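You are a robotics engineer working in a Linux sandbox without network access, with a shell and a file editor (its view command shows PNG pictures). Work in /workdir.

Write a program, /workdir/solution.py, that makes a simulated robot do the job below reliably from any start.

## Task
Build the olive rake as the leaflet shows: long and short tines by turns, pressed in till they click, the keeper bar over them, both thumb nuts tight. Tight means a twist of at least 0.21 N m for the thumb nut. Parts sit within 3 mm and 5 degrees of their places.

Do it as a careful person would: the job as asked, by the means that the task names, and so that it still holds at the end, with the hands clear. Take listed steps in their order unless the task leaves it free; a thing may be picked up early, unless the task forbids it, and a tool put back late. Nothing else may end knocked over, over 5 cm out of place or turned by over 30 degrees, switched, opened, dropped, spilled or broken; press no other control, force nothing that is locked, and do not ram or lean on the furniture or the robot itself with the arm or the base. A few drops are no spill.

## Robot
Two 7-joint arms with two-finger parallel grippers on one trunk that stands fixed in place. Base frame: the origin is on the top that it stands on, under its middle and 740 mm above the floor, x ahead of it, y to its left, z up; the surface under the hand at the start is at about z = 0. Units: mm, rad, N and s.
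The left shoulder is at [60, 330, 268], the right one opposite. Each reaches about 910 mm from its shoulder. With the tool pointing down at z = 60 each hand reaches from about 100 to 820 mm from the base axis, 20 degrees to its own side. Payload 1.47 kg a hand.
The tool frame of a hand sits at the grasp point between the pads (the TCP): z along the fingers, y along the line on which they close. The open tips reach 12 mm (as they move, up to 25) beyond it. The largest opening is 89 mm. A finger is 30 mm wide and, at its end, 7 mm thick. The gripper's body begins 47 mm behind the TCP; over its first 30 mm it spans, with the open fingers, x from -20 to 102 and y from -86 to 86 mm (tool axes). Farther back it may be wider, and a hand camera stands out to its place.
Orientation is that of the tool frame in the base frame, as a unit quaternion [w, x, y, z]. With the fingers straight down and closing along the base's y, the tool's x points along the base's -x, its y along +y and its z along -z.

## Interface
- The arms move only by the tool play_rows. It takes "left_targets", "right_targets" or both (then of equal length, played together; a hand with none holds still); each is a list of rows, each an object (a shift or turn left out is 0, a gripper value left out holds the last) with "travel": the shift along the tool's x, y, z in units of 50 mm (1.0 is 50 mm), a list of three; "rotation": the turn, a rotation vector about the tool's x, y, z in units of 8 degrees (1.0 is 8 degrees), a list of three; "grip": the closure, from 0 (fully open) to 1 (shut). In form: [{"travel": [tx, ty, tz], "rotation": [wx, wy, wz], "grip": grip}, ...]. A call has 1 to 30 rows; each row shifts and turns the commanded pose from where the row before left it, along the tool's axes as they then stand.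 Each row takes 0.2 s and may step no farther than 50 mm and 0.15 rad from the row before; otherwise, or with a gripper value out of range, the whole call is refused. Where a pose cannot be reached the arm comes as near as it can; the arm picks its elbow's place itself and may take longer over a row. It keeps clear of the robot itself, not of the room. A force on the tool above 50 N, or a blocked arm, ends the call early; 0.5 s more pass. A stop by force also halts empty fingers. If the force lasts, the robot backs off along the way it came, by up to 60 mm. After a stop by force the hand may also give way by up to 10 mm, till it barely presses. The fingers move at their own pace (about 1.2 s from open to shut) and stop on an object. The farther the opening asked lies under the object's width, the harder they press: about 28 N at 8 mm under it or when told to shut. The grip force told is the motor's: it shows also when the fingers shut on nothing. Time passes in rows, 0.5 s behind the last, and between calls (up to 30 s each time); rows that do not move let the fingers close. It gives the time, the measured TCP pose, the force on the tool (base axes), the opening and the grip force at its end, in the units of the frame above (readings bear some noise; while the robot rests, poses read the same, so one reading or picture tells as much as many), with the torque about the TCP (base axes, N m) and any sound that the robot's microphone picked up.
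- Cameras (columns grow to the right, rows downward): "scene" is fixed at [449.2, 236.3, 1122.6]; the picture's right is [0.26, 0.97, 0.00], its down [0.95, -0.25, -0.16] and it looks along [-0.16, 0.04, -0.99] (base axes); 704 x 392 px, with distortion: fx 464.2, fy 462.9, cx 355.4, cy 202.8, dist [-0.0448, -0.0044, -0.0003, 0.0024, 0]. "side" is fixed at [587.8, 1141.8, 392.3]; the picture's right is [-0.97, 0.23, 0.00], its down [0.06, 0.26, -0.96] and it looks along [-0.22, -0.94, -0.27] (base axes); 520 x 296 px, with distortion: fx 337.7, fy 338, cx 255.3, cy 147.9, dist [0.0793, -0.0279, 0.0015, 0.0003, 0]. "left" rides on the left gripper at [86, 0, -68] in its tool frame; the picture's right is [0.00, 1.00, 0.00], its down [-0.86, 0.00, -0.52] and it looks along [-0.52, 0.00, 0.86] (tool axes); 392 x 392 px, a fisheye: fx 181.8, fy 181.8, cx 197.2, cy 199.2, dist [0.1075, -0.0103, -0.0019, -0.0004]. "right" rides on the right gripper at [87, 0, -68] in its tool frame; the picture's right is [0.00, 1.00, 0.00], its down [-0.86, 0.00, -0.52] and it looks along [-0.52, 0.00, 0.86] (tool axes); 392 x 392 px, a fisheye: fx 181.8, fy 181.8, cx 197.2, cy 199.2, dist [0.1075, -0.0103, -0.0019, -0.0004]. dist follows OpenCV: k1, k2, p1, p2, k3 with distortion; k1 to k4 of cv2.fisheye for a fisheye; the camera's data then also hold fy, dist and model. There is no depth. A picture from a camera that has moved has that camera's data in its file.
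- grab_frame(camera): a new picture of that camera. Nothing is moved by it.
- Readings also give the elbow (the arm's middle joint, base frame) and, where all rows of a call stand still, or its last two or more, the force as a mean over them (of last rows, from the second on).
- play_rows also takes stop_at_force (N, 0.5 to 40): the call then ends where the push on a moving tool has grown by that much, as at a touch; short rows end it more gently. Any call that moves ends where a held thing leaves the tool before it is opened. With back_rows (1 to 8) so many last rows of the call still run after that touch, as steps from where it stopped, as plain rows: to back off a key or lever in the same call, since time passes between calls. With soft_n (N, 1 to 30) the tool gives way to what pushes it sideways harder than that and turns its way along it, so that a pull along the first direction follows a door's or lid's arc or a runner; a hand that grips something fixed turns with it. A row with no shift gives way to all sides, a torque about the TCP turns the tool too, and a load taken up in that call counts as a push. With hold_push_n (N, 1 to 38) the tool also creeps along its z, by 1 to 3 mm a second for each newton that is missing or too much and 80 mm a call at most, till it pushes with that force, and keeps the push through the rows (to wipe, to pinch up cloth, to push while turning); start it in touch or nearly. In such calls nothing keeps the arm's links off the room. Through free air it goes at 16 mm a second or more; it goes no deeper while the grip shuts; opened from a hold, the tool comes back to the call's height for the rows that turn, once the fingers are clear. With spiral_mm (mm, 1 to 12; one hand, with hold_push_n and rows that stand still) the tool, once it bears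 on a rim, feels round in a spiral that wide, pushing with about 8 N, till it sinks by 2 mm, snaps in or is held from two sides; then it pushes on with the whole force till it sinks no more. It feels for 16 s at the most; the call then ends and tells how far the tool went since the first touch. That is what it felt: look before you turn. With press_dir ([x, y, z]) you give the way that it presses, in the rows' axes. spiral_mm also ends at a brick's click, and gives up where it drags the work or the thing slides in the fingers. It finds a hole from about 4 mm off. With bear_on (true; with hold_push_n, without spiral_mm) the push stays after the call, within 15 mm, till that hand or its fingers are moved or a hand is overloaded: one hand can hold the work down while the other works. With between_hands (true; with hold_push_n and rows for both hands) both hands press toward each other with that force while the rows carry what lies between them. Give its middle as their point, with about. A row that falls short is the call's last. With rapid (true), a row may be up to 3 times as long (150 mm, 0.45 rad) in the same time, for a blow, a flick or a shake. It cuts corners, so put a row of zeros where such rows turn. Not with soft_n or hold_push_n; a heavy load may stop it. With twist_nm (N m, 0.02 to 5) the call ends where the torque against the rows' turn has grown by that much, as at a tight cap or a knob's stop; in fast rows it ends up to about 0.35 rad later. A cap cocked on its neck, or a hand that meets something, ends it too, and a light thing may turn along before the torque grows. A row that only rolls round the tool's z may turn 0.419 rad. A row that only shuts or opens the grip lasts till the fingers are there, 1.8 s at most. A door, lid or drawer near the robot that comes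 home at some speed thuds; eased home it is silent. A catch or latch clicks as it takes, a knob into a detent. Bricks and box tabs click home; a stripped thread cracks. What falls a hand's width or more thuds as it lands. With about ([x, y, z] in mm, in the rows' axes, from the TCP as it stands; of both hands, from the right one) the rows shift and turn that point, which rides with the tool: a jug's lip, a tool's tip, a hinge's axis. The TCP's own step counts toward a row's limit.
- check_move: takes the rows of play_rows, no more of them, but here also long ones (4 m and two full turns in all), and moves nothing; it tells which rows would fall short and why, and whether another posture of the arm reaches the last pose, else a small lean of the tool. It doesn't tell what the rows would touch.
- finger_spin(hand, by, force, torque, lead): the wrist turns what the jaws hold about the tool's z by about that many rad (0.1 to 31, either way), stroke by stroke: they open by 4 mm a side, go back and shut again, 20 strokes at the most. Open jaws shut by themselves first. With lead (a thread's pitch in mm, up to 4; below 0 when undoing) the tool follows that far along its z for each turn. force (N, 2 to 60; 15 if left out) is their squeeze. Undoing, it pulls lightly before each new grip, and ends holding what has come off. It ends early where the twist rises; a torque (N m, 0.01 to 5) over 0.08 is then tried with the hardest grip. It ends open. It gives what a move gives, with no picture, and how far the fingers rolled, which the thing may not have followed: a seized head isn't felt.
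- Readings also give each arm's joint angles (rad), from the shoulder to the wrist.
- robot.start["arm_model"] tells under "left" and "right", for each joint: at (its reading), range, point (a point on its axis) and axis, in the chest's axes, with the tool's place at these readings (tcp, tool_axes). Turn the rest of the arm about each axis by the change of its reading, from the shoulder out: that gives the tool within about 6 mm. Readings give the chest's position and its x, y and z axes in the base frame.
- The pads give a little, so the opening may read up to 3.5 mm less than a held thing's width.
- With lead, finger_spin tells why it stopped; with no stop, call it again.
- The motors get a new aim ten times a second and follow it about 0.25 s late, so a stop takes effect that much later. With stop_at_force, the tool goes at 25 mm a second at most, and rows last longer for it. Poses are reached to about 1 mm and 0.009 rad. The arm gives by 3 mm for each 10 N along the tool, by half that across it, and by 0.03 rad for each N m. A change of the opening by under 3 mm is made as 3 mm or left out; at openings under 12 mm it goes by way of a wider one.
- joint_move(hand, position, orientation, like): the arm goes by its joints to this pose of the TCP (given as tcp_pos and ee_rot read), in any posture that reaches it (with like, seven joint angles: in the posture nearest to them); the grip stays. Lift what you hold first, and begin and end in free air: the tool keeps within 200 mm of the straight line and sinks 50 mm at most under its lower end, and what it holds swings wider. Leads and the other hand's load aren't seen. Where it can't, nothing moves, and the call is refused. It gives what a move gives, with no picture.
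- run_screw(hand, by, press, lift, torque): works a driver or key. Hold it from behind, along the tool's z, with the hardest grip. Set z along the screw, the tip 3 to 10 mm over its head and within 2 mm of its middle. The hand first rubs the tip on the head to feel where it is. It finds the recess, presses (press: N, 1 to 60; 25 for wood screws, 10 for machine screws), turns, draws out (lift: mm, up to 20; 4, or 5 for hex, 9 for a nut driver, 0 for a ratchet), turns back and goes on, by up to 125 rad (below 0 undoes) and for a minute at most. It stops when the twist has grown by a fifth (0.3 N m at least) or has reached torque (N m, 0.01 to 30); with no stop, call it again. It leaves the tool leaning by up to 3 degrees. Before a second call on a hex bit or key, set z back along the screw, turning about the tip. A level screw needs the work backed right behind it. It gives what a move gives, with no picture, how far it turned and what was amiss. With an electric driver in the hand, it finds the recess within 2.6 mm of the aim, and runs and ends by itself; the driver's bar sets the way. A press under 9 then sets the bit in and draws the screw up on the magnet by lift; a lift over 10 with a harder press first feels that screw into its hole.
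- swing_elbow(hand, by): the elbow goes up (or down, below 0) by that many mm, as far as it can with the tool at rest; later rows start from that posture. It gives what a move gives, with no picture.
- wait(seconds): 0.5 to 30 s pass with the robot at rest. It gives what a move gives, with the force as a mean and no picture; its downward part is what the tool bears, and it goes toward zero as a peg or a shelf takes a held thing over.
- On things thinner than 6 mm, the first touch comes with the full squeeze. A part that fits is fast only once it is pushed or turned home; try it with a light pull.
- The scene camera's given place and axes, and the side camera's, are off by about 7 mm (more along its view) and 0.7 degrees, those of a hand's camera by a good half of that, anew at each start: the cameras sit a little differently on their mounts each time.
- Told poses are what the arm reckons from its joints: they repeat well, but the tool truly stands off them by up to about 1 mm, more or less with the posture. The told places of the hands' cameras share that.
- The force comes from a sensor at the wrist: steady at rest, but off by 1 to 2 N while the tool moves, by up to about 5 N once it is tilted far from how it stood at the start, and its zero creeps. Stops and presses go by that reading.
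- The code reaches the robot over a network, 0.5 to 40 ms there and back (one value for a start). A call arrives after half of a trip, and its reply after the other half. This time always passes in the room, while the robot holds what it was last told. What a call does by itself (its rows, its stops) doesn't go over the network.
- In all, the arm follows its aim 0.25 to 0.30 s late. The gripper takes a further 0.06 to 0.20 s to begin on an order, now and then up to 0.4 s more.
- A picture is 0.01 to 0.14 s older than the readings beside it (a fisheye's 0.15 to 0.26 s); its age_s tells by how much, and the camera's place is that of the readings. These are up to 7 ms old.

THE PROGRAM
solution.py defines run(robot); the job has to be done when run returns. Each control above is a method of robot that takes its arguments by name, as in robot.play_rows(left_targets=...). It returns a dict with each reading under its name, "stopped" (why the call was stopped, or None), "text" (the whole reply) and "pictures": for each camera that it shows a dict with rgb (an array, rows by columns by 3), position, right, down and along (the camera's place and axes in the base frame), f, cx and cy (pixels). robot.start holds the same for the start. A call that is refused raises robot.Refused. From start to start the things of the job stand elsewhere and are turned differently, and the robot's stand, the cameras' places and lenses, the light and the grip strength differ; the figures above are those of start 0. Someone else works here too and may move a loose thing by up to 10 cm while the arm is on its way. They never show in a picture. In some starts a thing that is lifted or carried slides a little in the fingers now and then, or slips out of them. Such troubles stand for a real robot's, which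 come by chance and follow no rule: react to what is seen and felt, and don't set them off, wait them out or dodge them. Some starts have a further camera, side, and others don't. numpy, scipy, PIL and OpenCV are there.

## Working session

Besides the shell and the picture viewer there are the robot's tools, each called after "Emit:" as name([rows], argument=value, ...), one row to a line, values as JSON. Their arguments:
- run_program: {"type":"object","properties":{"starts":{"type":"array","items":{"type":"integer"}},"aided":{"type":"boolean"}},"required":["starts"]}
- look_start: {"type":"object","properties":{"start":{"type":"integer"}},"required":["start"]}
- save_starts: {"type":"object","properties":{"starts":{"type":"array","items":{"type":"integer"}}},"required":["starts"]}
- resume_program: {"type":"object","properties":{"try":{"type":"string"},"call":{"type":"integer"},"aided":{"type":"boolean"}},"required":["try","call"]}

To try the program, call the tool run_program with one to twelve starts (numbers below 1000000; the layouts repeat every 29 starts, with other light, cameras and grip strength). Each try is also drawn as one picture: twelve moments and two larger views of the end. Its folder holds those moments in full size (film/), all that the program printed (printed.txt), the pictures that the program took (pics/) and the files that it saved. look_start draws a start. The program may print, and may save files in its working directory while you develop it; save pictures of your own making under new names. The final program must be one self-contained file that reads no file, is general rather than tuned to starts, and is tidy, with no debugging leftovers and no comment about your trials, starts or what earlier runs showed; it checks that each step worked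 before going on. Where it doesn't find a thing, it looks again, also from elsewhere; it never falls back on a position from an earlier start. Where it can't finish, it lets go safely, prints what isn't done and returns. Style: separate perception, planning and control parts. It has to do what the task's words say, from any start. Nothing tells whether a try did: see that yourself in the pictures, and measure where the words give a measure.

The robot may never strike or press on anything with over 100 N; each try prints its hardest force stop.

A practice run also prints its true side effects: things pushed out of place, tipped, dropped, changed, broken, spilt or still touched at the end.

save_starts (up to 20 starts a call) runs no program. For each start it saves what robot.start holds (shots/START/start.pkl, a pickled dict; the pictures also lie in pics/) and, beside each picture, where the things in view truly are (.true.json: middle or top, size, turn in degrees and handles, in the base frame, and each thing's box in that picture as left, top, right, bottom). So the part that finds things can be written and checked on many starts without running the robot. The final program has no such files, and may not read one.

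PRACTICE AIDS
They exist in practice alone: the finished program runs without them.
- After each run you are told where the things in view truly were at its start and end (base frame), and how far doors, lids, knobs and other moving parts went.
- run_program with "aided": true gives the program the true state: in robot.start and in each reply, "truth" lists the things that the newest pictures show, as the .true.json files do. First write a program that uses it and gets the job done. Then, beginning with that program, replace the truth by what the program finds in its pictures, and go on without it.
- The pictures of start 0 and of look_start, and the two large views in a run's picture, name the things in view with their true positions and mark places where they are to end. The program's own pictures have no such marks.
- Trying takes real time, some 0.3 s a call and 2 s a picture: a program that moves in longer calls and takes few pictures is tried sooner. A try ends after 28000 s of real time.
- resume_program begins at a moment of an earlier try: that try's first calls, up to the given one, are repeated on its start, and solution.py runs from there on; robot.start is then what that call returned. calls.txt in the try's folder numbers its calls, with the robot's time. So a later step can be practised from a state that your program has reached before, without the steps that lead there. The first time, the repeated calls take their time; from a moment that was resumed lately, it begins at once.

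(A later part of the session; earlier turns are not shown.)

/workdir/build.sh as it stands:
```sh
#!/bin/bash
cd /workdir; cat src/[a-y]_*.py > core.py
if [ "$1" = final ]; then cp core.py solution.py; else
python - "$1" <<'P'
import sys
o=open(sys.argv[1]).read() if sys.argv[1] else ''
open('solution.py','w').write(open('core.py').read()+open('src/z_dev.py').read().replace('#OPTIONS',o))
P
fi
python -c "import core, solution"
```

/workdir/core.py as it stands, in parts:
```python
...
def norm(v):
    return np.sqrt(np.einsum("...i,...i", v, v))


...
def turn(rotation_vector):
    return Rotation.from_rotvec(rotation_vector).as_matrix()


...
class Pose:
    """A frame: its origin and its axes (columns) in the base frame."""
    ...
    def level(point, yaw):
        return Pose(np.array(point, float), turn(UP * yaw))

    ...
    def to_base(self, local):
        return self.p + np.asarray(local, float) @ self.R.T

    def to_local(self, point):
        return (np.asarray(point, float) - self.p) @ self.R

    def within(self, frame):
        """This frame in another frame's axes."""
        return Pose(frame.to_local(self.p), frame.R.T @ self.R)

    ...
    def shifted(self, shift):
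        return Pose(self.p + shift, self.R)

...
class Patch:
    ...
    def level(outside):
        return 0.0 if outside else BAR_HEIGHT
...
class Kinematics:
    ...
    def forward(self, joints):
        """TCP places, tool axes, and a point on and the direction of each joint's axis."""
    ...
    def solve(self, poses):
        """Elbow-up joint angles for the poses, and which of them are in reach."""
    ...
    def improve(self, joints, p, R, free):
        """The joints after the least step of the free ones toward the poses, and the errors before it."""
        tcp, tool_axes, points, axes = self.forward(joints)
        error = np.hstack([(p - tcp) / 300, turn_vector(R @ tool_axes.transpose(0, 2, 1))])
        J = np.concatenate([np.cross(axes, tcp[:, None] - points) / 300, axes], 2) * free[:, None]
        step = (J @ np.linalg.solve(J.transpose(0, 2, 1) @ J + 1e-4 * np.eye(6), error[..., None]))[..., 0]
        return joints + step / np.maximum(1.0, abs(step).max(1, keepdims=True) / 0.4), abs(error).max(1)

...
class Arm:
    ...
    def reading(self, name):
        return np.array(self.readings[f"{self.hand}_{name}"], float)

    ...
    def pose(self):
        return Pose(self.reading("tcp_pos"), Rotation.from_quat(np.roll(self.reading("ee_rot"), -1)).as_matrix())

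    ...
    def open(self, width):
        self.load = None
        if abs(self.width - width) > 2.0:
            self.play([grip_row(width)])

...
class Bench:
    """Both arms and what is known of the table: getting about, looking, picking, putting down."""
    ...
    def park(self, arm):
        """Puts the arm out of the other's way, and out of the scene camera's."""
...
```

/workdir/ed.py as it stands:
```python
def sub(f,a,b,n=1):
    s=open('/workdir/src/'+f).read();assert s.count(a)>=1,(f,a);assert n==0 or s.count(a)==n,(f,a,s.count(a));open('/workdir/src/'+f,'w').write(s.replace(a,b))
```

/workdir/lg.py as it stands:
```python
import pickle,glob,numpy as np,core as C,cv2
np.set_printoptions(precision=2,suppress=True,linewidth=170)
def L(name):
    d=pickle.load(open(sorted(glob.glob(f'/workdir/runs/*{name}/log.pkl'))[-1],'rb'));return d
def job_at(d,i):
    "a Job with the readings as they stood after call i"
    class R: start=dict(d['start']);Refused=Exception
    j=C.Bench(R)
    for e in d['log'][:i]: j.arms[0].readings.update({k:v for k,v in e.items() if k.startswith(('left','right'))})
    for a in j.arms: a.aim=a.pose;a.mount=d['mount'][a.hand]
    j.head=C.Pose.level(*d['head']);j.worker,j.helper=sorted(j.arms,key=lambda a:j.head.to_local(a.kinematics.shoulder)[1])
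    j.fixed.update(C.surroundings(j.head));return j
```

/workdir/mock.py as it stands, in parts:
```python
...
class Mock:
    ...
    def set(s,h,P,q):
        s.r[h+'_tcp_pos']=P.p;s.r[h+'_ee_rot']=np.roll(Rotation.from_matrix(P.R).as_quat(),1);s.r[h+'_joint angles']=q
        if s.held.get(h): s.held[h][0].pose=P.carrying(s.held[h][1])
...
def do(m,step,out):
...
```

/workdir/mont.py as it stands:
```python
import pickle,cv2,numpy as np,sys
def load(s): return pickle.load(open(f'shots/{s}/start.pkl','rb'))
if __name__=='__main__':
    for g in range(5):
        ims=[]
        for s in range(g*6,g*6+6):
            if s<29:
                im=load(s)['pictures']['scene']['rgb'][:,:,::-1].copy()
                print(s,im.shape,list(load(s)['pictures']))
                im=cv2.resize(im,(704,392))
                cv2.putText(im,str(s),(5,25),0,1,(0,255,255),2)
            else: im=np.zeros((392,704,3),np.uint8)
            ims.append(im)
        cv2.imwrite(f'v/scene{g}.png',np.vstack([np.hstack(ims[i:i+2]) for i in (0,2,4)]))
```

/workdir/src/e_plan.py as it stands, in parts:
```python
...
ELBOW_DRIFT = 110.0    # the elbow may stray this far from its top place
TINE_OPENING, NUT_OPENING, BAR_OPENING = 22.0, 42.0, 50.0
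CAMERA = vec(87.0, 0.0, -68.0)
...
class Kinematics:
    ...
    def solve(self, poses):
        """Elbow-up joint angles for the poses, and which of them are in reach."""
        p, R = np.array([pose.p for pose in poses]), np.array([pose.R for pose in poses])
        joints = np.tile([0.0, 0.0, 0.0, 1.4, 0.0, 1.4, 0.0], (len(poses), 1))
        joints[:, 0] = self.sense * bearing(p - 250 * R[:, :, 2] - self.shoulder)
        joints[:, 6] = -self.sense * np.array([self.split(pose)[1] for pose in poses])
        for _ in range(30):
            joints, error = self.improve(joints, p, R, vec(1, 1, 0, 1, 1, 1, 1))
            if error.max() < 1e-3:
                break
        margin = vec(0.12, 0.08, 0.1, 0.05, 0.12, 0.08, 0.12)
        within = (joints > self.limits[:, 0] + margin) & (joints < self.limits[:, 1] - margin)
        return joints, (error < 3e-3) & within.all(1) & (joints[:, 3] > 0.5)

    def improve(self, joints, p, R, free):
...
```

```bash
cd /workdir && ./build.sh final && ls runs | tail -15 && cat lv.py mock.py && cat runs/*029*0/printed.txt | head -50
```

```text
026_start18
026_start9
027_start0
028_start17
028_start19
028_start20
028_start22
028_start23
028_start24
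028_start25
028_start26
029_start0
029_start1
029_start4
029_start6
from lg import *
import sys
# lv.py run from to : list calls
def show(d,a,b,skip=('check_move','grab_frame')):
    H=C.Pose.level(*d['head']);h=job_at(d,1).worker.hand
    for i in range(a,min(b,len(d['log']))):
        e=d['log'][i]
        for n in d.get('notes',[]):
            if n[0]==i:
                r=n[2];print('   >',n[1],r if isinstance(r,str) or r is None else (H.to_local(r[0]).round(1),(r[1][:,2]@H.R).round(2),*np.round(r[2:],2)) if isinstance(r,tuple) else H.to_local(r).round(1))
        if e['call'] in skip or e['stack'][1]=='look': continue
        hh=h if any(k.startswith(h) for k in e['kw']) or not any(k.endswith('targets') for k in e['kw']) else [x for x in('left','right') if x!=h][0]
        st=[s for s in e['stack'] if s not in('play','follow','shift','go','carry_out','run','attempt','<genexpr>','take_route','travel','reach','call')][:2]
        print(i+1,'/'.join(st),*list(e['kw'].values())[:2],'' if hh==h else 'HELPER',*(H.to_local(e[hh+'_tcp_pos']).round(1) if hh+'_tcp_pos' in e else ''),'w',e.get(hh+'_width'),'S' if e.get('stopped') else '','' if 'heard' not in e.get('text','') else 'HEARD')
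if __name__=='__main__': show(L(sys.argv[1]),int(sys.argv[2]),int(sys.argv[3]),() if len(sys.argv)>4 else ('check_move','grab_frame'))
# kinematic mock: the planner and the steps run against an ideal robot with true perception
import sys,time,copy,numpy as np,core as C
from core import *
from mont import load
from m3 import truth,frame
np.set_printoptions(precision=2,suppress=True,linewidth=170)
FRONTS=np.array([430,400,150,150,150,150,150,150,430,430.])
class Refused(Exception): pass
class Part:
    def __init__(s,name,pose,outline,width): s.name,s.pose,s.outline,s.width=name,pose,outline,width; s.done=False
class Mock:
    Refused=Refused
    def __init__(s,n):
        s.start=load(n);s.r=dict(s.start);s.clock=0;s.calls=0;s.held={};s.slow=0
        s.arms={h:Arm(None,h,s.r) for h in HANDS}
        H,u,_=frame(n);s.head=Pose.level(H,bearing(np.array(u)))
        if s.head.R[:,1]@s.head.p<0: s.head=Pose.level(H,s.head.yaw+np.pi)
        s.parts=[];s.racks={}
        for t in truth(n):
            if t['name']=='keeper bar': s.parts.append(Part('bar',Pose.level(at_height(t['centre'],0),np.radians(t['yaw'])),box_points(*BAR_EXTENT,10.),32))
            if t['name']=='thumb nut': s.parts.append(Part('nut',Pose.level(at_height(t['centre'],0),0),NUT_OUTLINE,29))
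        long_side=np.sign(np.mean([s.head.to_local(t['centre'])[0] for t in truth(n) if 'long' in t['name'] and 'rack' not in t['name']]))
        for kind,u0,side in((LONG,235,long_side),(SHORT,242,-long_side)):
            s.racks[side]=kind,[s.head.to_base([side*(u0+34*i),-10,12]) for i in range(len(kind.sockets))]
            s.parts+=[Part(kind.name,Pose.level(f,0),np.outer(np.linspace(0,kind.length,40),UP),6.3) for f in s.racks[side][1]]
    def set(s,h,P,q):
        s.r[h+'_tcp_pos']=P.p;s.r[h+'_ee_rot']=np.roll(Rotation.from_matrix(P.R).as_quat(),1);s.r[h+'_joint angles']=q
        if s.held.get(h): s.held[h][0].pose=P.carrying(s.held[h][1])
    def reply(s,text='',stopped=None): s.calls+=1;return dict(s.r,text=text,stopped=stopped,clock=s.clock)
    def play_rows(s,**kw):
        h=[h for h in HANDS if h+'_targets' in kw][0];a=s.arms[h];P=a.pose;q=a.reading('joint angles');stack=[sys._getframe(i).f_code.co_name for i in range(1,6)]
        assert 0<len(kw[h+'_targets'])<=30
        stopped=None
        for row in kw[h+'_targets']:
            t=np.array(row.get('travel',[0,0,0]))*50.;w=np.radians(8)*np.array(row.get('rotation',[0,0,0]))
            if norm(t)>50.01 or norm(w)>(0.4191 if norm(w[:2])<1e-9 and norm(t[:2])<1e-9 else .1501): raise Refused(f'row too long {t} {w} {stack}')
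            dt=max(.2,norm(t)/25) if 'stop_at_force' in kw else .2;s.clock+=dt
            if 'go_far' in stack and 'stop_at_force' in kw: s.slow+=1
            P=Pose(P.to_base(t),P.R@turn(w))
            for _ in range(3): q=a.kinematics.improve(q[None],P.p,P.R,np.ones(7))[0][0]
            s.set(h,P,q)
            if 'stop_at_force' in kw and s.held.get(h):
                p=s.held[h][0];pts=p.pose.to_base(p.outline);u,n,_=s.head.to_local(p.pose.p)
                floor=0
                if p.name in('long','short') and p.pose.R[2,2]>.99: floor=100 if abs(u)<115 and abs(n)<4 else 12 if abs(n+10)<4 else 0
                if p.name=='bar' and abs(u)<5 and abs(n)<5: floor=130
                if p.name=='nut' and abs(abs(u)-152)<5 and abs(n)<5: floor=150
                if pts[:,2].min()<floor and P.R[2]@t<0: P=P.raised(floor-pts[:,2].min());s.set(h,P,q);stopped='changed';break
            if 'grip' in row:
                w=88.9*(1-row['grip']);s.clock+=.6
                if w<1:
                    pad=P.to_base([0,0,15]);d=[norm(p.pose.to_base(p.outline)-pad).min() for p in s.parts];p=s.parts[np.argmin(d)]
                    if min(d)<22: w=p.width;s.held[h]=p,p.pose.within(P)
                elif s.held.get(h):
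                    p=s.held.pop(h)[0]
                    if p.pose.to_base(p.outline)[:,2].min()<3:
                        if p.name=='nut':
                            ax=p.pose.R[:,2];m=p.pose.to_base(NUT_MIDDLE);ax=UP*np.sign(ax[2]) if abs(ax[2])>.7 else heading(bearing(ax))
                            p.pose=frame_along(ax,m,10.5);p.pose=p.pose.raised(-p.pose.to_base(NUT_OUTLINE)[:,2].min())
                        elif p.name=='bar': p.pose=Pose.level(at_height(p.pose.p,0),p.pose.yaw)
                        else: k=LONG if p.name=='long' else SHORT;p.pose=flat(k,p.pose.to_base(UP*k.length/2),bearing(p.pose.R[:,2]))
                s.r[h+'_width']=w
        s.clock+=.5
        return s.reply('heard: snap' if 'push_till_click' in stack else '',stopped)
    def check_move(s,**kw): s.calls+=1;return dict(text='every row is in reach')
    def joint_move(s,hand,position,orientation,like):
        q=np.array(like);s.set(hand,s.arms[hand].kinematics.pose_at(q),q);s.clock+=4;return s.reply()
    def swing_elbow(s,hand,by):
        a=s.arms[hand]
        if not a.twisted: s.set(hand,a.pose,a.kinematics.solve([a.pose])[0][0])
        s.clock+=2;return s.reply()
    def grab_frame(s,camera):
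        p=dict(s.start['pictures'][camera])
        if camera!='scene':
            P=s.arms[camera].pose;p.update(position=P.to_base(CAMERA),right=P.R@[0,1,0],down=P.R@[-.857,0,-.515],along=P.R@[-.515,0,.857])
        return dict(pictures={camera:p})
def flat(kind,mid,yaw): return settled(frame_along(heading(yaw),at_height(mid,5),kind.length/2),kind)
def setup(n):
    m=Mock(n);b=Bench(m);b.head=m.head
    b.worker,b.helper=sorted(b.arms,key=lambda a:b.head.to_local(a.kinematics.shoulder)[1])
    def loose(name): return [p for p in m.parts if p.name in name and p.pose.to_base(p.outline)[:,2].min()<8 and not any(p is h[0] for h in m.held.values())]
    def nearest(name,at): return min(loose(name),key=lambda p:norm(p.pose.to_base(p.outline.mean(0))-at),default=None)
    def spots(view,around,hx,hy):
        out=[]
        for p in loose(('nut','long','short')):
            c=at_height(p.pose.to_base(p.outline.mean(0)),0)
            if view.shows(c) and np.all(abs(around.to_local(c)[:2])<(hx,hy)): out.append((c,)+((32,30) if p.name=='nut' else (120,9)))
        return out
    def bar(view,around,hx,hy):
        p=nearest(('bar',),around.p);return (p.pose,1.) if p and np.all(abs(around.to_local(p.pose.p)[:2])<(hx+200,hy+200)) else (around,0.)
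    def nut(view,face,reach):
        for p in m.parts:
            c=p.pose.to_base(UP*8)
            if p.name=='nut' and abs(p.pose.R[2,2])>.9 and norm(c+UP*8-face.p)<reach: return at_height(c,face.p[2])
    def fallen(name,place):
        p=nearest(name,place);return p.pose if p and norm(p.pose.to_base(p.outline.mean(0))-place)<40 else None
    C.find_spots=spots;C.find_round_spots=lambda *a:[s[0] for s in spots(*a) if s[1]==32];C.find_bar=bar;C.fit_bar=lambda v,f,s:(f,1.);C.fit_nut=nut;C.find_leaflet_front=lambda v,h:FRONTS
    C.fit_held_tine=lambda v,p,h,k:(h,1.);C.fit_fallen_tine=lambda v,p,k:fallen((k.name,),p);C.fit_fallen_nut=lambda v,p,t:fallen(('nut',),p)
    C.find_rack=lambda v,h,side:m.racks[side];C.find_head=lambda v:m.head
    C.find_sockets=lambda v,h,s:dict.fromkeys(range(11));C.fit_head_and_mount=lambda s,h:(h,np.zeros(6),.1)
    def stroke(self,rows): self.regrip();self.strokes+=8;return .3*(self.strokes>20)
    SetNut.stroke=stroke
    return m,b
def do(m,step,out):
    c,t,sl=m.clock,time.process_time(),m.slow;said=[];C.print=lambda s:said.append(s.split(': ')[1][:28])
    aside=[];old=Bench.set_aside
    def sa(self,arm): r=old(self,arm);aside.append(('H' if arm is self.helper else 'w')+str(self.head.to_local(r)[:2].round()));return r
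    Bench.set_aside=sa
    try: ok=step.carry_out()
    finally: Bench.set_aside=old
    out.append(f"{'' if ok else 'FAILED '}{m.clock-c:.0f}"+(f'/s{m.slow-sl}' if m.slow>sl else '')+(f'/cpu{time.process_time()-t:.0f}' if time.process_time()-t>8 else '')+(str(aside) if aside else '')+(str(said) if said else ''))
    return ok
def skip_tines(m,b,longs=6,shorts=5):
    "as if so many tines had been set"
    for kind,count in((LONG,longs),(SHORT,shorts)):
        for i in range(count):
            foot=b.racks[kind][i];so=sorted(kind.sockets,reverse=b.head.to_local(foot)[0]<0)[i];seat=b.head.to_base([so,0,100])
            b.forget_tine(foot);b.note_tine(seat,kind);[p for p in m.parts if norm(p.pose.p-foot)<1][0].pose=Pose.level(seat,0)
if __name__=='__main__':
    for n in map(int,sys.argv[2:]):
        m,b=setup(n);out=[];do(m,Survey(b),out)
        if sys.argv[1]=='all':
            for k in (LONG,SHORT):
                for i in range(len(k.sockets)): do(m,SetTine(b,k,i),out)
        else: skip_tines(m,b)
        out.append('|')
        for st in [SetBar(b),SetNut(b,0),SetNut(b,1)]: do(m,st,out)
        print(n,*out,flush=True)
61 long tine 1: it slipped out of the fingers
101 long tine 1: (dragged in)
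360 short tine 3: it slipped out of the fingers
399 short tine 3: (dragged in)
506 short tine 4: it slipped out of the fingers
540 short tine 4: (dragged in)
665 short tine 4: it slipped out of the fingers
771 short tine 4: the left arm fell short of its aim
775 short tine 4: there is no way to it
791 short tine 5: there is no way to it
823 short tine 4: there is no way to it
855 short tine 5: there is no way to it
903 Not done: short tine 4, short tine 5, keeper bar, thumb nut 1, thumb nut 2
real 1455 s, cpu 65 s
```

```bash
cd /workdir && cat mock2.py mock4.py; cat pv.py t31.py
```

```text
from mock import *
rng=np.random.default_rng(int(sys.argv[1]))
for trial in range(int(sys.argv[2])):
    n=int(rng.choice([0,1,2,4]));m,b=setup(n);out=[];do(m,Survey(b),out);out=[]
    k=int(rng.integers(11));kind,i=(LONG,k) if k<6 else (SHORT,k-6)
    skip_tines(m,b,min(k,6),max(k-6,0))
    st=SetTine(b,kind,i);st.slot=b.racks[kind][i];so=sorted(kind.sockets,reverse=b.head.to_local(st.slot)[0]<0)[i];st.seat=b.head.to_base([so,0,100]);b.forget_tine(st.slot)
    p=[p for p in m.parts if norm(p.pose.p-st.slot)<1][0];u0=b.head.to_local(st.slot)[0]
    while True:
        u=rng.uniform(min(u0,so)-60,max(u0,so)+60);nn=rng.normal(-90,55);yaw=rng.uniform(0,7) if rng.random()<.5 else b.head.yaw+np.pi*rng.integers(2)+rng.normal(0,.15)
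        p.pose=flat(kind,b.head.to_base([u,nn,0]),yaw);pts=p.pose.to_base(p.outline)
        if min(t.distance(pts).min() for t in b.fixed.values())>4.5: break
    st.near=b.head.to_base([u,-100,0])
    ok=do(m,st,out);print(n,st.name,round(u),round(nn),round(np.degrees(wrap(yaw-b.head.yaw))),*out,flush=True)
from mock3 import *
import pickle
D=[d for d in pickle.load(open('v/drops.pkl','rb')) if 'tine' in d[1]]
idx=list(range(int(sys.argv[1]),len(D),2)) if sys.argv[1] in '01' and len(sys.argv)==2 else list(map(int,sys.argv[2:]))
for j in idx:
    s,name,foot,axis,_=D[j];k=int(name[-1])-1+6*('short' in name)
    m,b,st,p=prep(s,k,0,0,0);p.pose=frame_along(b.head.R@axis,b.head.to_base(foot),0.);st.near=at_height(p.pose.p,0);st.attempts=3
    if p.pose.to_base(p.outline)[:,2].min()>=8 or axis[2]>.99: continue
    out=[];do(m,st,out);print(j,s,name,foot.round(),axis.round(2),out[0][:130],flush=True)
from lg import *
import sys
# pv.py run scale cols calls... : pictures of those calls
d=L(sys.argv[1]);sc=float(sys.argv[2]);cols=int(sys.argv[3]);ims=[]
for c in sys.argv[4:]:
    crop=None
    if ':' in c: c,q=c.split(':');crop=list(map(int,q.split(',')))
    im=list(d['log'][int(c)-1]['pictures'].values())[0]['rgb'][:,:,::-1]
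    if crop: im=im[crop[1]:crop[3],crop[0]:crop[2]]
    im=cv2.resize(np.ascontiguousarray(im),None,fx=sc,fy=sc,interpolation=cv2.INTER_CUBIC);cv2.putText(im,c,(3,14),0,.5,(0,255,255),1);ims.append(im)
H=max(i.shape[0] for i in ims);W=max(i.shape[1] for i in ims);o=np.zeros((H*((len(ims)+cols-1)//cols),W*cols,3),np.uint8)
for k,i in enumerate(ims): o[k//cols*H:k//cols*H+i.shape[0],k%cols*W:k%cols*W+i.shape[1]]=i
cv2.imwrite('v/out.png',o)
# t31.py run [from to]: printed notes, fits and the truth of loose parts, by step
from lg import *
import sys
d=L(sys.argv[1]);H=C.Pose.level(*d['head']);a,b=(map(int,sys.argv[2:4]) if sys.argv[2:] else (0,1e9))
a,b=(int(sys.argv[2]),int(sys.argv[3])) if sys.argv[2:] else (0,1e9)
for n in d['notes']:
    if not a<=n[0]<=b or n[1]=='fit_held_tine': continue
    r=n[2]
    if isinstance(r,str):
        if 'STOP' not in r: print(n[0],r[:80])
        continue
    tr=next((e['truth'] for e in d['log'][:n[0]][::-1] if e.get('truth')),[])
    p=None if r is None else r[0] if isinstance(r,tuple) else r
    key={'fit_fallen_tine':'tine','fit_bar':'bar'}.get(n[1],'nut')
    ref=p if p is not None else n[4]
    if p is not None and key=='tine': ref=p+60*r[1][:,2]
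    near=min((t for t in tr if key in t['name']),key=lambda t:C.norm(np.array(t['centre'])-ref),default=None) if ref is not None else None
    print(n[0],'  ',n[1][4:],None if p is None else H.to_local(p).round(),(r[1][:,2]@H.R).round(2) if isinstance(r,tuple) and key!='bar' else '','| true',near and (near['name'][:5],H.to_local(near['centre']).round(),near['tilt']))
```

```bash
cd /workdir && cat > /tmp/a.py <<'E'
from lg import *
import sys
for run,a,b in (('029_start0',700,775),):
    d=L(run);H=C.Pose.level(*d['head']);h=job_at(d,1).worker.hand
    for i in range(a,b):
        e=d['log'][i]
        if h+'_joint angles' in e and e['call'] not in('check_move','grab_frame'):
            print(i+1,e['call'],e['stack'][1:6],H.to_local(e[h+'_tcp_pos']).round(),np.array(e[h+'_joint angles']).round(2),e.get('text','')[:100] if e['call']=='swing_elbow' else '')
E
PYTHONPATH=. python /tmp/a.py | awk 'NR%3==0 || /swing/ || NR>50' | cut -c1-220; cat runs/029_start1/printed.txt
```

```text
238 short tine 2: it slipped out of the fingers
283 short tine 2: (dragged in)
367 short tine 2: it slipped out of the fingers
431 short tine 2: the left arm fell short of its aim
439 short tine 2: there is no way to it
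471 short tine 3: there is no way to it
535 short tine 4: there is no way to it
599 short tine 5: there is no way to it
663 short tine 2: there is no way to it
real 862 s, cpu 52 sTraceback (most recent call last):
  File "/tmp/a.py", line 1, in <module>
    from lg import *
  File "/workdir/lg.py", line 1, in <module>
    import pickle,glob,numpy as np,core as C,cv2
  File "/workdir/core.py", line 11, in <module>
    import cv2
ModuleNotFoundError: No module named 'cv2'
```

```bash
cd /workdir && echo $PYTHONPATH; PYTHONPATH=.:$PYTHONPATH python /tmp/a.py | awk 'NR%3==0 || /swing/ || NR>45' | cut -c1-220
```

```text
703 play_rows ['open', 'put_down', 'set_aside', 'take_fallen', 'attempt'] [-132. -226.   27.] [ 0.06 -0.17 -0.52  2.92 -0.22  0.39 -2.6 ] 
707 play_rows ['look', 'look_at', 'table_views', 'search', 'find_fallen'] [-127. -221.  320.] [-0.05 -0.73 -0.22  2.38 -0.14  1.48 -2.25] 
714 play_rows ['follow', 'go', 'go_far', 'take_route', 'travel'] [-139. -249.  229.] [-0.54 -0.57  0.1   2.54 -0.03  1.31 -0.52] 
717 play_rows ['look', 'look_at', 'look_around', 'search', 'find_fallen'] [-128. -283.  223.] [-1.12 -0.84  0.18  2.74  0.5   1.3   1.32] 
722 play_rows ['follow', 'go', 'go_far', 'take_route', 'travel'] [ -84. -180.  223.] [-0.03 -0.84  0.14  2.77 -0.27  1.19 -1.55] 
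727 play_rows ['look', 'look_at', 'look_around', 'search', 'find_fallen'] [-271. -208.  202.] [-0.27 -0.16 -0.2   2.29 -0.04  1.   -1.47] 
732 play_rows ['follow', 'shift', 'pick', 'take_fallen', 'attempt'] [-183. -224.   29.] [-0.36  0.19 -0.15  2.43  0.18  0.9   0.17] 
735 play_rows ['follow', 'shift', 'pick', 'take_fallen', 'attempt'] [-201. -225.   78.] [-0.36  0.12 -0.17  2.35  0.14  1.06  0.2 ] 
739 play_rows ['follow', 'go', 'go_far', 'take_route', 'travel'] [-306.  -37.  320.] [-1.06 -0.36  0.76  2.64 -0.38 -0.39  0.56] 
740 swing_elbow ['take_route', 'travel', 'stand_up', 'attempt', 'carry_out'] [-306.  -37.  321.] [-0.81 -0.3   0.63  2.66  0.02 -0.38  0.18] clock: 1242.1
left_ee_rot: [-0.078, 0.838, 0.124, 0.526]
742 swing_elbow ['take_route', 'travel', 'stand_up', 'attempt', 'carry_out'] [-315.  -23.  278.] [-0.97  0.04  0.92  2.65  0.3  -0.78 -0.17] clock: 1244.4
left_wr
744 swing_elbow ['take_route', 'travel', 'stand_up', 'attempt', 'carry_out'] [-315.  -22.  193.] [-0.44  0.36  0.38  2.63  0.24 -1.09 -0.18] clock: 1247.2
left_tcp_pos: [588.0, 422.6, 192.8]
745 play_rows ['follow', 'go', 'go_far', 'take_route', 'travel'] [-316.  -22.  150.] [-0.41  0.54  0.35  2.58  0.2  -1.22 -0.19] 
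748 play_rows ['follow', 'shift', 'feel_down', 'feel_in', 'stand_up'] [-315.  -23.  128.] [-0.4   0.63  0.32  2.56  0.18 -1.28 -0.19] 
749 play_rows ['follow', 'shift', 'feel_in', 'stand_up', 'attempt'] [-315.  -24.  138.] [-0.4   0.58  0.33  2.57  0.19 -1.25 -0.18] 
750 play_rows ['follow', 'shift', 'centre', 'feel_in', 'stand_up'] [-316.  -22.  139.] [-0.4   0.59  0.33  2.57  0.19 -1.25 -0.19] 
751 play_rows ['follow', 'shift', 'centre', 'feel_in', 'stand_up'] [-317.  -22.  138.] [-0.4   0.59  0.33  2.56  0.19 -1.25 -0.19] 
752 play_rows ['follow', 'shift', 'feel_down', 'feel_in', 'stand_up'] [-317.  -22.  128.] [-0.4   0.63  0.32  2.55  0.18 -1.28 -0.19] 
753 play_rows ['follow', 'shift', 'feel_in', 'stand_up', 'attempt'] [-316.  -22.  138.] [-0.4   0.59  0.32  2.56  0.19 -1.25 -0.18] 
754 play_rows ['follow', 'shift', 'centre', 'feel_in', 'stand_up'] [-313.  -24.  139.] [-0.4   0.58  0.33  2.58  0.19 -1.26 -0.18] 
755 play_rows ['follow', 'shift', 'centre', 'feel_in', 'stand_up'] [-312.  -25.  138.] [-0.4   0.58  0.32  2.58  0.19 -1.26 -0.18] 
756 play_rows ['follow', 'shift', 'feel_down', 'feel_in', 'stand_up'] [-312.  -24.  110.] [-0.38  0.7   0.3   2.54  0.17 -1.33 -0.18] 
757 play_rows ['open', 'stand_up', 'attempt', 'carry_out', 'run'] [-312.  -25.  110.] [-0.38  0.7   0.3   2.54  0.17 -1.33 -0.18] 
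758 play_rows ['follow', 'go', 'move', 'stand_up', 'attempt'] [-275.  -46.  125.] [-0.38  0.61  0.32  2.69  0.19 -1.4  -0.16] 
760 play_rows ['follow', 'go', 'go_far', 'take_route', 'travel'] [-282.  -41.  319.] [ 0.23 -0.3  -0.68  2.59 -1.04 -0.36  0.61] 
761 swing_elbow ['take_route', 'travel', 'grasp', 'set_from', 'attempt'] [-282.  -41.  319.] [-0.2  -0.22 -0.31  2.54 -1.2  -0.47  0.83] clock: 1267.9
left_tcp_pos: [552.1, 412.7, 319.3]
left_ee_rot: [0.011, 0.854, -0.015, 0.519]
left_wr
762 play_rows ['follow', 'go', 'go_far', 'take_route', 'travel'] [-290.  -37.  319.] [-0.19  0.04 -0.42  2.08 -1.92 -0.79  1.39] 
763 swing_elbow ['take_route', 'travel', 'grasp', 'set_from', 'attempt'] [-289.  -37.  319.] [-0.19  0.04 -0.42  2.08 -1.92 -0.79  1.39] clock: 1270.4
left_tcp_pos: [560.0, 414.5, 319.4]
left_ee_rot: [0.077, 0.876, -0.148, 0.453]
left_wr
764 play_rows ['follow', 'go', 'go_far', 'take_route', 'travel'] [-295.  -34.  319.] [-0.21  0.25 -0.43  1.74 -2.1  -1.07  1.47] 
765 swing_elbow ['take_route', 'travel', 'grasp', 'set_from', 'attempt'] [-295.  -34.  319.] [-0.21  0.25 -0.43  1.74 -2.1  -1.07  1.47] clock: 1272.6
left_tcp_pos: [566.2, 416.5, 319.4]
left_ee_rot: [0.116, 0.876, -0.256, 0.392]
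left_wr
766 play_rows ['follow', 'go', 'go_far', 'take_route', 'travel'] [-301.  -31.  319.] [-0.23  0.47 -0.42  1.38 -2.2  -1.33  1.49] 
767 swing_elbow ['take_route', 'travel', 'grasp', 'set_from', 'attempt'] [-301.  -30.  320.] [-0.23  0.47 -0.42  1.38 -2.2  -1.33  1.49] clock: 1274.9
left_tcp_pos: [572.5, 418.4, 319.6]
left_ee_rot: [0.143, 0.86, -0.366, 0.326]
left_wri
768 play_rows ['follow', 'go', 'go_far', 'take_route', 'travel'] [-306.  -28.  320.] [-0.26  0.7  -0.42  0.96 -2.26 -1.57  1.48] 
769 swing_elbow ['take_route', 'travel', 'grasp', 'set_from', 'attempt'] [-306.  -28.  320.] [-0.26  0.7  -0.42  0.97 -2.26 -1.57  1.48] clock: 1277.1
left_tcp_pos: [578.2, 420.1, 319.9]
left_ee_rot: [0.154, 0.825, -0.477, 0.263]
left_wr
770 play_rows ['follow', 'go', 'go_far', 'take_route', 'travel'] [-309.  -26.  320.] [-0.41  0.88 -0.03  0.58 -2.55 -1.67  1.63] 
771 play_rows ['follow', 'go', 'go_far', 'take_route', 'travel'] [-307.  -27.  317.] [-0.54  0.91  0.53  0.56 -3.01 -1.64  1.75] 
```

```bash
cd /workdir && cat mock3.py mock6.py; cat > /tmp/a.py <<'E'
from lg import *
import glob
# q5, q6 in all runs of 028
for r in sorted(glob.glob('runs/02[6-9]*/log.pkl')):
    d=pickle.load(open(r,'rb'))
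    if d['head'] is None: continue
    h=job_at(d,1).worker.hand
    q=np.array([e[h+'_joint angles'] for e in d['log'] if h+'_joint angles' in e])
    print(r[5:17],'q5',q[:,4].min().round(2),q[:,4].max().round(2),'q6',q[:,5].min().round(2),(q[:,5]<.3).sum(),'q3',q[:,2].min().round(2),q[:,2].max().round(2))
E
python /tmp/a.py
```

```text
from mock import *
def prep(n,k,u,nn,yaw):
    m,b=setup(n);out=[];do(m,Survey(b),out)
    kind,i=(LONG,k) if k<6 else (SHORT,k-6)
    skip_tines(m,b,min(k,6),max(k-6,0))
    st=SetTine(b,kind,i);st.slot=b.racks[kind][i];so=sorted(kind.sockets,reverse=b.head.to_local(st.slot)[0]<0)[i];st.seat=b.head.to_base([so,0,100]);b.forget_tine(st.slot)
    p=[p for p in m.parts if norm(p.pose.p-st.slot)<1][0]
    p.pose=flat(kind,b.head.to_base([u,nn,0]),b.head.yaw+np.radians(yaw));st.near=b.head.to_base([u,-100,0])
    return m,b,st,p
if __name__=='__main__':
  for c in [(4,4,-41,-54,-179),(4,2,-230,-113,-74),(0,0,-157,-97,-170),(4,8,-32,-148,-47),(4,6,35,-164,-168),(4,0,17,-135,-128),(2,1,-200,-185,-46)]:
    m,b,st,p=prep(*c);t=st.find_fallen();pts=p.pose.to_base(p.outline)
    print(c,'shoulder',b.head.to_local(b.worker.kinematics.shoulder).round(),'bar',b.head.to_local(b.loose_bar.p).round(),round(np.degrees(wrap(2*(b.loose_bar.yaw-b.head.yaw))/2)),sorted([(round(t.distance(pts).min()),k[:12]) for k,t in b.things().items()])[:3])
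    for arm in b.arms:
        H=[(g,pose) for g in itertools.product(np.linspace(48,st.kind.length-20,4),(-25,0,25,50),(0.,np.pi)) for _,pose in tine_holds(t,*g)]
        mv=b.mover(arm,TINE_OPENING);g=np.minimum(*(mv.clearance([backed_off(p,by) for _,p in H]) for by in(0,HOVER)))
        print('  ',arm is b.worker,len(H),np.isfinite(g).sum(),np.sort(g)[-3:],(g>.5).sum())
from mock import *
rng=np.random.default_rng(int(sys.argv[1]))
for trial in range(int(sys.argv[2])):
    n=int(rng.integers(29));m,b=setup(n);out=[];do(m,Survey(b),out);out=[];skip_tines(m,b);where=[]
    for p in [p for p in m.parts if p.name in('bar','nut')]:
        for _ in range(200):
            P=Pose.level(p.pose.p+rng.uniform(50,100)*heading(rng.uniform(0,7)),p.pose.yaw+rng.normal(0,.1));pts=P.to_base(p.outline)
            if min(t.distance(pts).min() for t in b.fixed.values())>6 and b.on_table(P.p) and P.p[0]>-130 and all(norm(pts[:,None]-q.pose.to_base(q.outline)).min()>8 for q in m.parts if q is not p): p.pose=P;break
        where.append(b.head.to_local(p.pose.p)[:2].round().astype(int).tolist()+([round(np.degrees(wrap(p.pose.yaw-b.head.yaw)))] if p.name=='bar' else []))
    for st in [SetBar(b),SetNut(b,0),SetNut(b,1)]: st.attempts=3;do(m,st,out)
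    print(n,where,*out,flush=True)
026_start11/ q5 -1.32 2.5 q6 0.17 6 q3 -1.31 2.96
026_start12/ q5 -0.45 1.54 q6 0.12 5 q3 -3.02 0.69
026_start13/ q5 -1.47 1.52 q6 -0.22 27 q3 -1.05 2.18
026_start14/ q5 -1.76 2.79 q6 -0.08 32 q3 -3.03 0.98
026_start15/ q5 -1.72 1.35 q6 0.12 7 q3 -0.98 0.96
026_start16/ q5 -2.48 2.33 q6 -0.07 54 q3 -2.04 0.74
026_start18/ q5 -0.8 0.35 q6 0.32 0 q3 -0.94 0.82
026_start9/l q5 -1.61 1.3 q6 0.33 0 q3 -1.01 0.7
027_start0/l q5 -0.03 1.9 q6 1.23 0 q3 0.0 0.91
028_start17/ q5 -1.36 1.1 q6 0.23 12 q3 -0.82 0.77
028_start19/ q5 -2.16 1.3 q6 0.21 1 q3 -1.02 0.79
028_start20/ q5 -2.14 1.32 q6 0.39 0 q3 -0.88 0.63
028_start22/ q5 -0.46 0.98 q6 0.11 6 q3 -1.01 3.06
028_start23/ q5 -2.15 0.99 q6 0.35 0 q3 -0.85 0.97
028_start24/ q5 -1.65 1.23 q6 0.15 4 q3 -0.87 0.94
028_start25/ q5 -1.83 1.24 q6 0.23 2 q3 -0.74 0.77
028_start26/ q5 -0.57 0.62 q6 0.39 0 q3 -1.01 0.71
029_start0/l q5 -3.06 2.3 q6 -1.67 54 q3 -1.7 0.92
029_start1/l q5 -3.08 0.45 q6 -1.56 18 q3 -3.04 0.81
029_start4/l q5 -0.54 0.76 q6 0.41 0 q3 -0.82 0.73
029_start6/l q5 -2.05 2.04 q6 0.21 3 q3 -1.08 1.29
```

```bash
cd /workdir && cat > /tmp/a.py <<'E'
from lg import *
import glob
for r in sorted(glob.glob('runs/028*/log.pkl')):
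    d=pickle.load(open(r,'rb'));H=C.Pose.level(*d['head'])
    h=job_at(d,1).worker.hand;last=-9;print(r)
    for i,e in enumerate(d['log']):
        if h+'_joint angles' not in e or e['call'] in('check_move','grab_frame'): continue
        q=np.array(e[h+'_joint angles'])
        if q[5]<.3 or abs(q[4])>1.5 or abs(q[2])>1.3:
            if i-last>6: print(' ',i+1,e['step'],[s for s in e['stack'] if s not in('play','follow','go','go_far','take_route','travel','<genexpr>')][:3],H.to_local(e[h+'_tcp_pos']).round(),q.round(2))
            last=i
E
python /tmp/a.py | cut -c1-200
```

```text
runs/028_start17/log.pkl
  349 short tine 3 ['approach', 'take_fallen', 'attempt'] [-200. -107.   70.] [-0.52 -0.04  0.32  2.7  -0.95  0.24  1.49]
  383 short tine 3 ['creep', 'pick', 'take_fallen'] [-186.  -92.   46.] [-0.15  0.05 -0.    2.66 -1.13  0.26  1.75]
runs/028_start19/log.pkl
  517 thumb nut 2 ['set_aside', 'take', 'attempt'] [-152. -174.  157.] [-0.49 -0.87  0.43  3.16 -0.74  0.21  1.38]
  552 thumb nut 2 ['reach', 'look_at', 'table_views'] [-103. -184.   73.] [-0.26 -0.55  0.28  3.15 -1.72  0.4   2.43]
runs/028_start20/log.pkl
  552 thumb nut 2 ['set_aside', 'take', 'attempt'] [-132. -184.   77.] [ 0.09 -0.44 -0.21  3.08 -1.9   0.57  2.41]
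runs/028_start22/log.pkl
  387 short tine 5 ['creep', 'pick', 'take_fallen'] [  96. -183.   45.] [-0.47 -0.39  0.46  3.11  0.11  0.23  0.67]
  475 keeper bar ['approach', 'take', 'attempt'] [-550. -303.  322.] [ 0.24 -0.57  1.72  1.49  0.3   1.92 -0.65]
  549 keeper bar ['approach', 'take', 'attempt'] [-564. -230.   71.] [-0.14 -0.73  2.13  1.87  0.51  1.3  -0.53]
runs/028_start23/log.pkl
  370 short tine 1 ['approach', 'take_fallen', 'attempt'] [ 72. -81.  98.] [ 0.32 -0.46 -0.19  3.   -1.52  0.38  1.92]
runs/028_start24/log.pkl
  382 thumb nut 1 ['shift', 'feel_down', 'put_down'] [-142. -184.   31.] [-0.18 -0.12 -0.23  2.94 -0.88  0.15 -1.91]
  426 thumb nut 1 ['shift', 'feel_down', 'put_down'] [-129. -185.   49.] [-0.11 -0.26 -0.26  2.98 -1.65  0.24 -1.14]
runs/028_start25/log.pkl
  805 thumb nut 2 ['shift', 'feel_down', 'put_down'] [-138. -184.   35.] [-0.08 -0.15 -0.29  2.91 -1.83  0.23 -0.95]
runs/028_start26/log.pkl
```

```bash
cd /workdir && python - <<'E'
s=open('mock.py').read()
s=s.replace("""        if not a.twisted: s.set(hand,a.pose,a.kinematics.solve([a.pose])[0][0])
""","""        k=a.kinematics;P=a.pose;q=a.reading('joint angles')
        for _ in range(60):     # climbs along the self-motion
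            tcp,_,pts,ax=k.forward(q[None]);J=np.concatenate([np.cross(ax,tcp[:,None]-pts)/300,ax],2)[0]
            v=np.linalg.svd(J.T)[2][-1]*.06
            c=np.array([q+v,q-v]);c=k.improve(c,P.p,P.R,np.ones(7))[0];z=k.forward(c)[2][:,3,2]
            c=c[np.argmax(z)]
            if z.max()<=pts[0,3,2]+.02 or (c<k.limits[:,0]).any() or (c>k.limits[:,1]).any(): break
            q=c
        s.set(hand,P,q)
""")
s=s.replace("""            s.set(h,P,q)
            if 'stop_at_force' in kw and s.held""","""            s.set(h,P,q);lim=a.kinematics.limits
            s.q6=min(s.q6,q[5]);s.q5=max(s.q5,abs(q[4]));s.over|={int(i)+1 for i in np.flatnonzero((q<lim[:,0]-.02)|(q>lim[:,1]+.02))}
            if 'stop_at_force' in kw and s.held""")
s=s.replace("s.slow=0\n","s.slow=0;s.q6=9;s.q5=0;s.over=set()\n")
s=s.replace("""    out.append(f"{'' if ok else 'FAILED '}""","""    if m.over or m.q6<0 or m.q5>2.3: said.append(f'WRIST q6 {m.q6:.1f} q5 {m.q5:.1f} over {m.over}')
    m.q6=9;m.q5=0;m.over=set()
    out.append(f"{'' if ok else 'FAILED '}""")
open('mock.py','w').write(s)
s=open('mock2.py').read()
s=s.replace("ok=do(m,st,out);print","ok=do(m,st,out);b.park(b.busy);print")
open('mock2.py','w').write(s)
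E
export OMP_NUM_THREADS=1; (timeout 550 python mock2.py 11 30 > /tmp/m11a.txt 2>&1 & timeout 550 python mock2.py 12 30 > /tmp/m12a.txt 2>&1; wait); cat /tmp/m11a.txt /tmp/m12a.txt | cut -c1-150
```

```text
0 long tine 2 -266 -65 178 188['w[-180. -225.]']['WRIST q6 -0.1 q5 2.5 over set()']
4 short tine 3 176 -138 -93 244['w[ 260. -145.]']['WRIST q6 -2.3 q5 3.0 over {6, 7}']
4 long tine 6 -105 -88 156 163['w[ 260. -185.]']
Traceback (most recent call last):
  File "/workdir/mock2.py", line 14, in <module>
    ok=do(m,st,out);b.park(b.busy);print(n,st.name,round(u),round(nn),round(np.degrees(wrap(yaw-b.head.yaw))),*out,flush=True)
                    ~~~~~~^^^^^^^^
  File "/workdir/core.py", line 1562, in park
    raise Trouble(f"the {arm.hand} arm can't get out of the way")
core.Trouble: the left arm can't get out of the way
2 long tine 3 -260 -124 44 132
1 short tine 4 93 -56 176 209['H[-220. -145.]']['WRIST q6 0.5 q5 2.6 over set()']
4 short tine 5 54 -123 174 FAILED 470/cpu58['it lay in a corner', 'it lay in a corner', 'it lay in a corner', 'it lay in a corner', 'it lay in a corne
4 long tine 5 -176 -196 177 229['H[ 180. -185.]']
2 short tine 3 36 -120 14 122['WRIST q6 0.6 q5 2.5 over set()']
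0 short tine 3 114 -100 -169 121
4 short tine 5 313 -150 121 94
4 long tine 3 25 -130 -13 FAILED 475/cpu41['it lay in a corner', 'it lay in a corner', 'it lay in a corner', 'it lay in a corner', 'it lay in a corner
2 short tine 3 345 -103 6 109['WRIST q6 0.5 q5 2.4 over set()']
1 long tine 2 62 -126 177 123
1 long tine 2 -240 -65 -175 124/s42['WRIST q6 -0.1 q5 0.6 over set()']
1 short tine 5 135 -69 5 116/s21
1 short tine 5 68 -107 -177 145['WRIST q6 0.3 q5 2.7 over set()']
1 long tine 5 -258 -78 -6 109
1 long tine 3 -59 -139 -57 203['w[-260. -105.]']
2 short tine 5 192 -170 -53 143['w[ 220. -105.]']
0 long tine 4 -302 -44 2 FAILED 410/cpu35['it lay in a corner', 'it lay in a corner', 'it lay in a corner', 'it lay in a corner', 'it lay in a corner'
2 long tine 1 -234 -129 81 110/s31
1 long tine 6 -266 -213 -167 FAILED 397/cpu39['it lay in a corner', 'it lay in a corner', 'it lay in a corner', 'it lay in a corner', 'it lay in a cor
1 long tine 5 -407 -105 -144 114
4 short tine 1 150 -75 -6 155['w[ 220. -145.]']
4 long tine 3 25 -153 -176 FAILED 498/cpu44['it lay in a corner', 'it lay in a corner', 'it lay in a corner', 'it lay in a corner', 'it lay in a corne
0 long tine 3 -6 -106 -179 128['WRIST q6 0.6 q5 2.5 over set()']
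1 long tine 2 65 -163 -55 186['w[-220. -105.]']
4 short tine 5 70 -118 16 FAILED 491/cpu57['it lay in a corner', 'it lay in a corner', 'it lay in a corner', 'it lay in a corner', 'it lay in a corner
4 short tine 5 83 -132 1 FAILED 497/cpu29['it did not come between the ', 'it did not come between the ', 'it did not come between the ', 'it did not 
0 short tine 3 233 -141 -165 325/cpu10['w[-140. -185.]', 'w[-180. -225.]']['WRIST q6 -2.2 q5 2.5 over {6}']
1 long tine 4 10 -164 -167 115
```

```bash
cd /workdir && python - <<'E'
s=open('mock.py').read()
s=s.replace("""            P=Pose(P.to_base(t),P.R@turn(w))
""","""            if 'drag_out' in stack and abs(P.R[2]@t)<.01 and norm(t)>1:
                tip=P.to_base([0,0,24]);p=min(s.parts,key=lambda p:norm(p.pose.to_base(p.outline)-tip).min());p.pose=p.pose.shifted(P.R@t)
            P=Pose(P.to_base(t),P.R@turn(w))
""")
open('mock.py','w').write(s)
s=open('mock2.py').read()
s=s.replace("ok=do(m,st,out);b.park(b.busy);print","st.attempts=4;ok=do(m,st,out);print")
open('mock2.py','w').write(s)
E
cat > /tmp/e.py <<'E'
from ed import *
sub('e_plan.py','''        return joints, (error < 3e-3) & within.all(1) & (joints[:, 3] > 0.5)
''','''        bent = (joints[:, 3] > 0.5) & (joints[:, 5] > WRIST_BEND)
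        return joints, (error < 3e-3) & within.all(1) & bent
''')
sub('e_plan.py','''TINE_OPENING, NUT''','''WRIST_BEND = 0.3       # a wrist that is straighter than this may turn over
TINE_OPENING, NUT''')
E
python /tmp/e.py; ./build.sh final
export OMP_NUM_THREADS=1; (timeout 570 python mock2.py 11 30 > /tmp/m11b.txt 2>&1 & timeout 570 python mock2.py 12 30 > /tmp/m12b.txt 2>&1; wait); cat /tmp/m11b.txt /tmp/m12b.txt | cut -c1-150
```

```text
0 long tine 2 -266 -65 178 196['w[-180. -225.]']['WRIST q6 0.2 q5 2.5 over set()']
4 short tine 3 176 -138 -93 168['w[ 260. -145.]']
2 long tine 3 -260 -124 44 132
1 short tine 4 93 -56 176 203/cpu8['H[-220. -145.]']['WRIST q6 0.4 q5 2.6 over set()']
4 short tine 5 54 -123 174 FAILED 226/s28/cpu26['it lay in a corner', 'it lay in a corner', 'it lay in a corner', 'it lay in a corner']
4 long tine 5 -176 -196 177 229['H[ 180. -185.]']
2 short tine 3 36 -120 14 122['WRIST q6 0.6 q5 2.5 over set()']
0 short tine 3 114 -100 -169 121
4 short tine 5 313 -150 121 94
4 long tine 3 25 -130 -13 179['it lay in a corner']
2 short tine 3 345 -103 6 109['WRIST q6 0.5 q5 2.4 over set()']
1 long tine 2 62 -126 177 123
1 long tine 2 -240 -65 -175 128/s42
1 short tine 5 135 -69 5 116/s21
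1 short tine 5 68 -107 -177 147['WRIST q6 0.5 q5 2.6 over set()']
1 long tine 5 -258 -78 -6 179['w[-300. -105.]']
1 long tine 3 -59 -139 -57 198['w[-260. -105.]']
2 short tine 5 192 -170 -53 143['w[ 220. -105.]']
0 long tine 4 -302 -44 2 180['it lay in a corner']
2 long tine 1 -234 -129 81 110/s31
1 long tine 6 -266 -213 -167 170/cpu8['it lay in a corner']
1 long tine 5 -407 -105 -144 114
4 short tine 1 150 -75 -6 177['w[ 220. -145.]']
4 long tine 3 25 -153 -176 228/cpu12['it lay in a corner', 'it lay in a corner', 'WRIST q6 0.2 q5 2.4 over set()']
0 long tine 3 -6 -106 -179 128['WRIST q6 0.6 q5 2.5 over set()']
1 long tine 2 65 -163 -55 186['w[-220. -105.]']
4 short tine 5 70 -118 16 360/cpu21['w[ 220. -145.]', 'w[ 260. -185.]', 'w[ 300. -145.]']['it lay in a corner', "it can't be taken by its tip"]
4 short tine 5 83 -132 1 FAILED 251/cpu14['it did not come between the ', 'it did not come between the ', 'it did not come between the ', 'it did not 
0 short tine 3 233 -141 -165 291/cpu11['w[-140. -185.]', 'w[-180. -225.]']['WRIST q6 0.3 q5 2.6 over set()']
1 long tine 4 10 -164 -167 115
4 short tine 4 402 -47 -164 103['WRIST q6 -0.0 q5 2.5 over set()']
1 long tine 1 165 -78 64 201/s28['w[-220. -105.]']bash:  8840 Killed                     timeout 570 python mock2.py 11 30 > /tmp/m11b.txt 2>&1
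```

```bash
cd /workdir && free -g | head -2; export OMP_NUM_THREADS=1; cat > /tmp/a.py <<'E'
import sys,faulthandler,resource
resource.setrlimit(resource.RLIMIT_AS,(3<<30,3<<30))
import core,traceback
old=core.Bench.__init__
def init(s,r): old(s,r);s.mishaps=(core.Trouble,r.Refused)
core.Bench.__init__=init
faulthandler.dump_traceback_later(100,exit=True)
sys.argv=['',11,3]
exec(open('mock2.py').read())
E
timeout 200 python /tmp/a.py 2>&1 | tail -30
```

```text
               total        used        free      shared  buff/cache   available
Mem:               3           0           3           0           0           3
0 long tine 2 -266 -65 178 196['w[-180. -225.]']['WRIST q6 0.2 q5 2.5 over set()']
4 short tine 3 176 -138 -93 168['w[ 260. -145.]']
Timeout (0:01:40)!
Thread 0x00007f273af19780 (most recent call first):
  File "/workdir/core.py", line 90 in turn
  File "/workdir/core.py", line 821 in join
  File "/workdir/core.py", line 839 in pose_at
  File "/workdir/core.py", line 843 in sweep
  File "/workdir/core.py", line 1037 in ways_up
  File "/workdir/core.py", line 1053 in routes
  File "/workdir/core.py", line 1522 in take_route
  File "/workdir/core.py", line 1531 in travel
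  File "/workdir/core.py", line 1786 in <genexpr>
  File "/workdir/core.py", line 1786 in set_aside
  File "/workdir/mock.py", line 118 in sa
  File "/workdir/core.py", line 2066 in take_fallen
  File "/workdir/core.py", line 1936 in attempt
  File "/workdir/core.py", line 1829 in carry_out
  File "/workdir/mock.py", line 120 in do
  File "<string>", line 14 in <module>
  File "/tmp/a.py", line 9 in <module>
```

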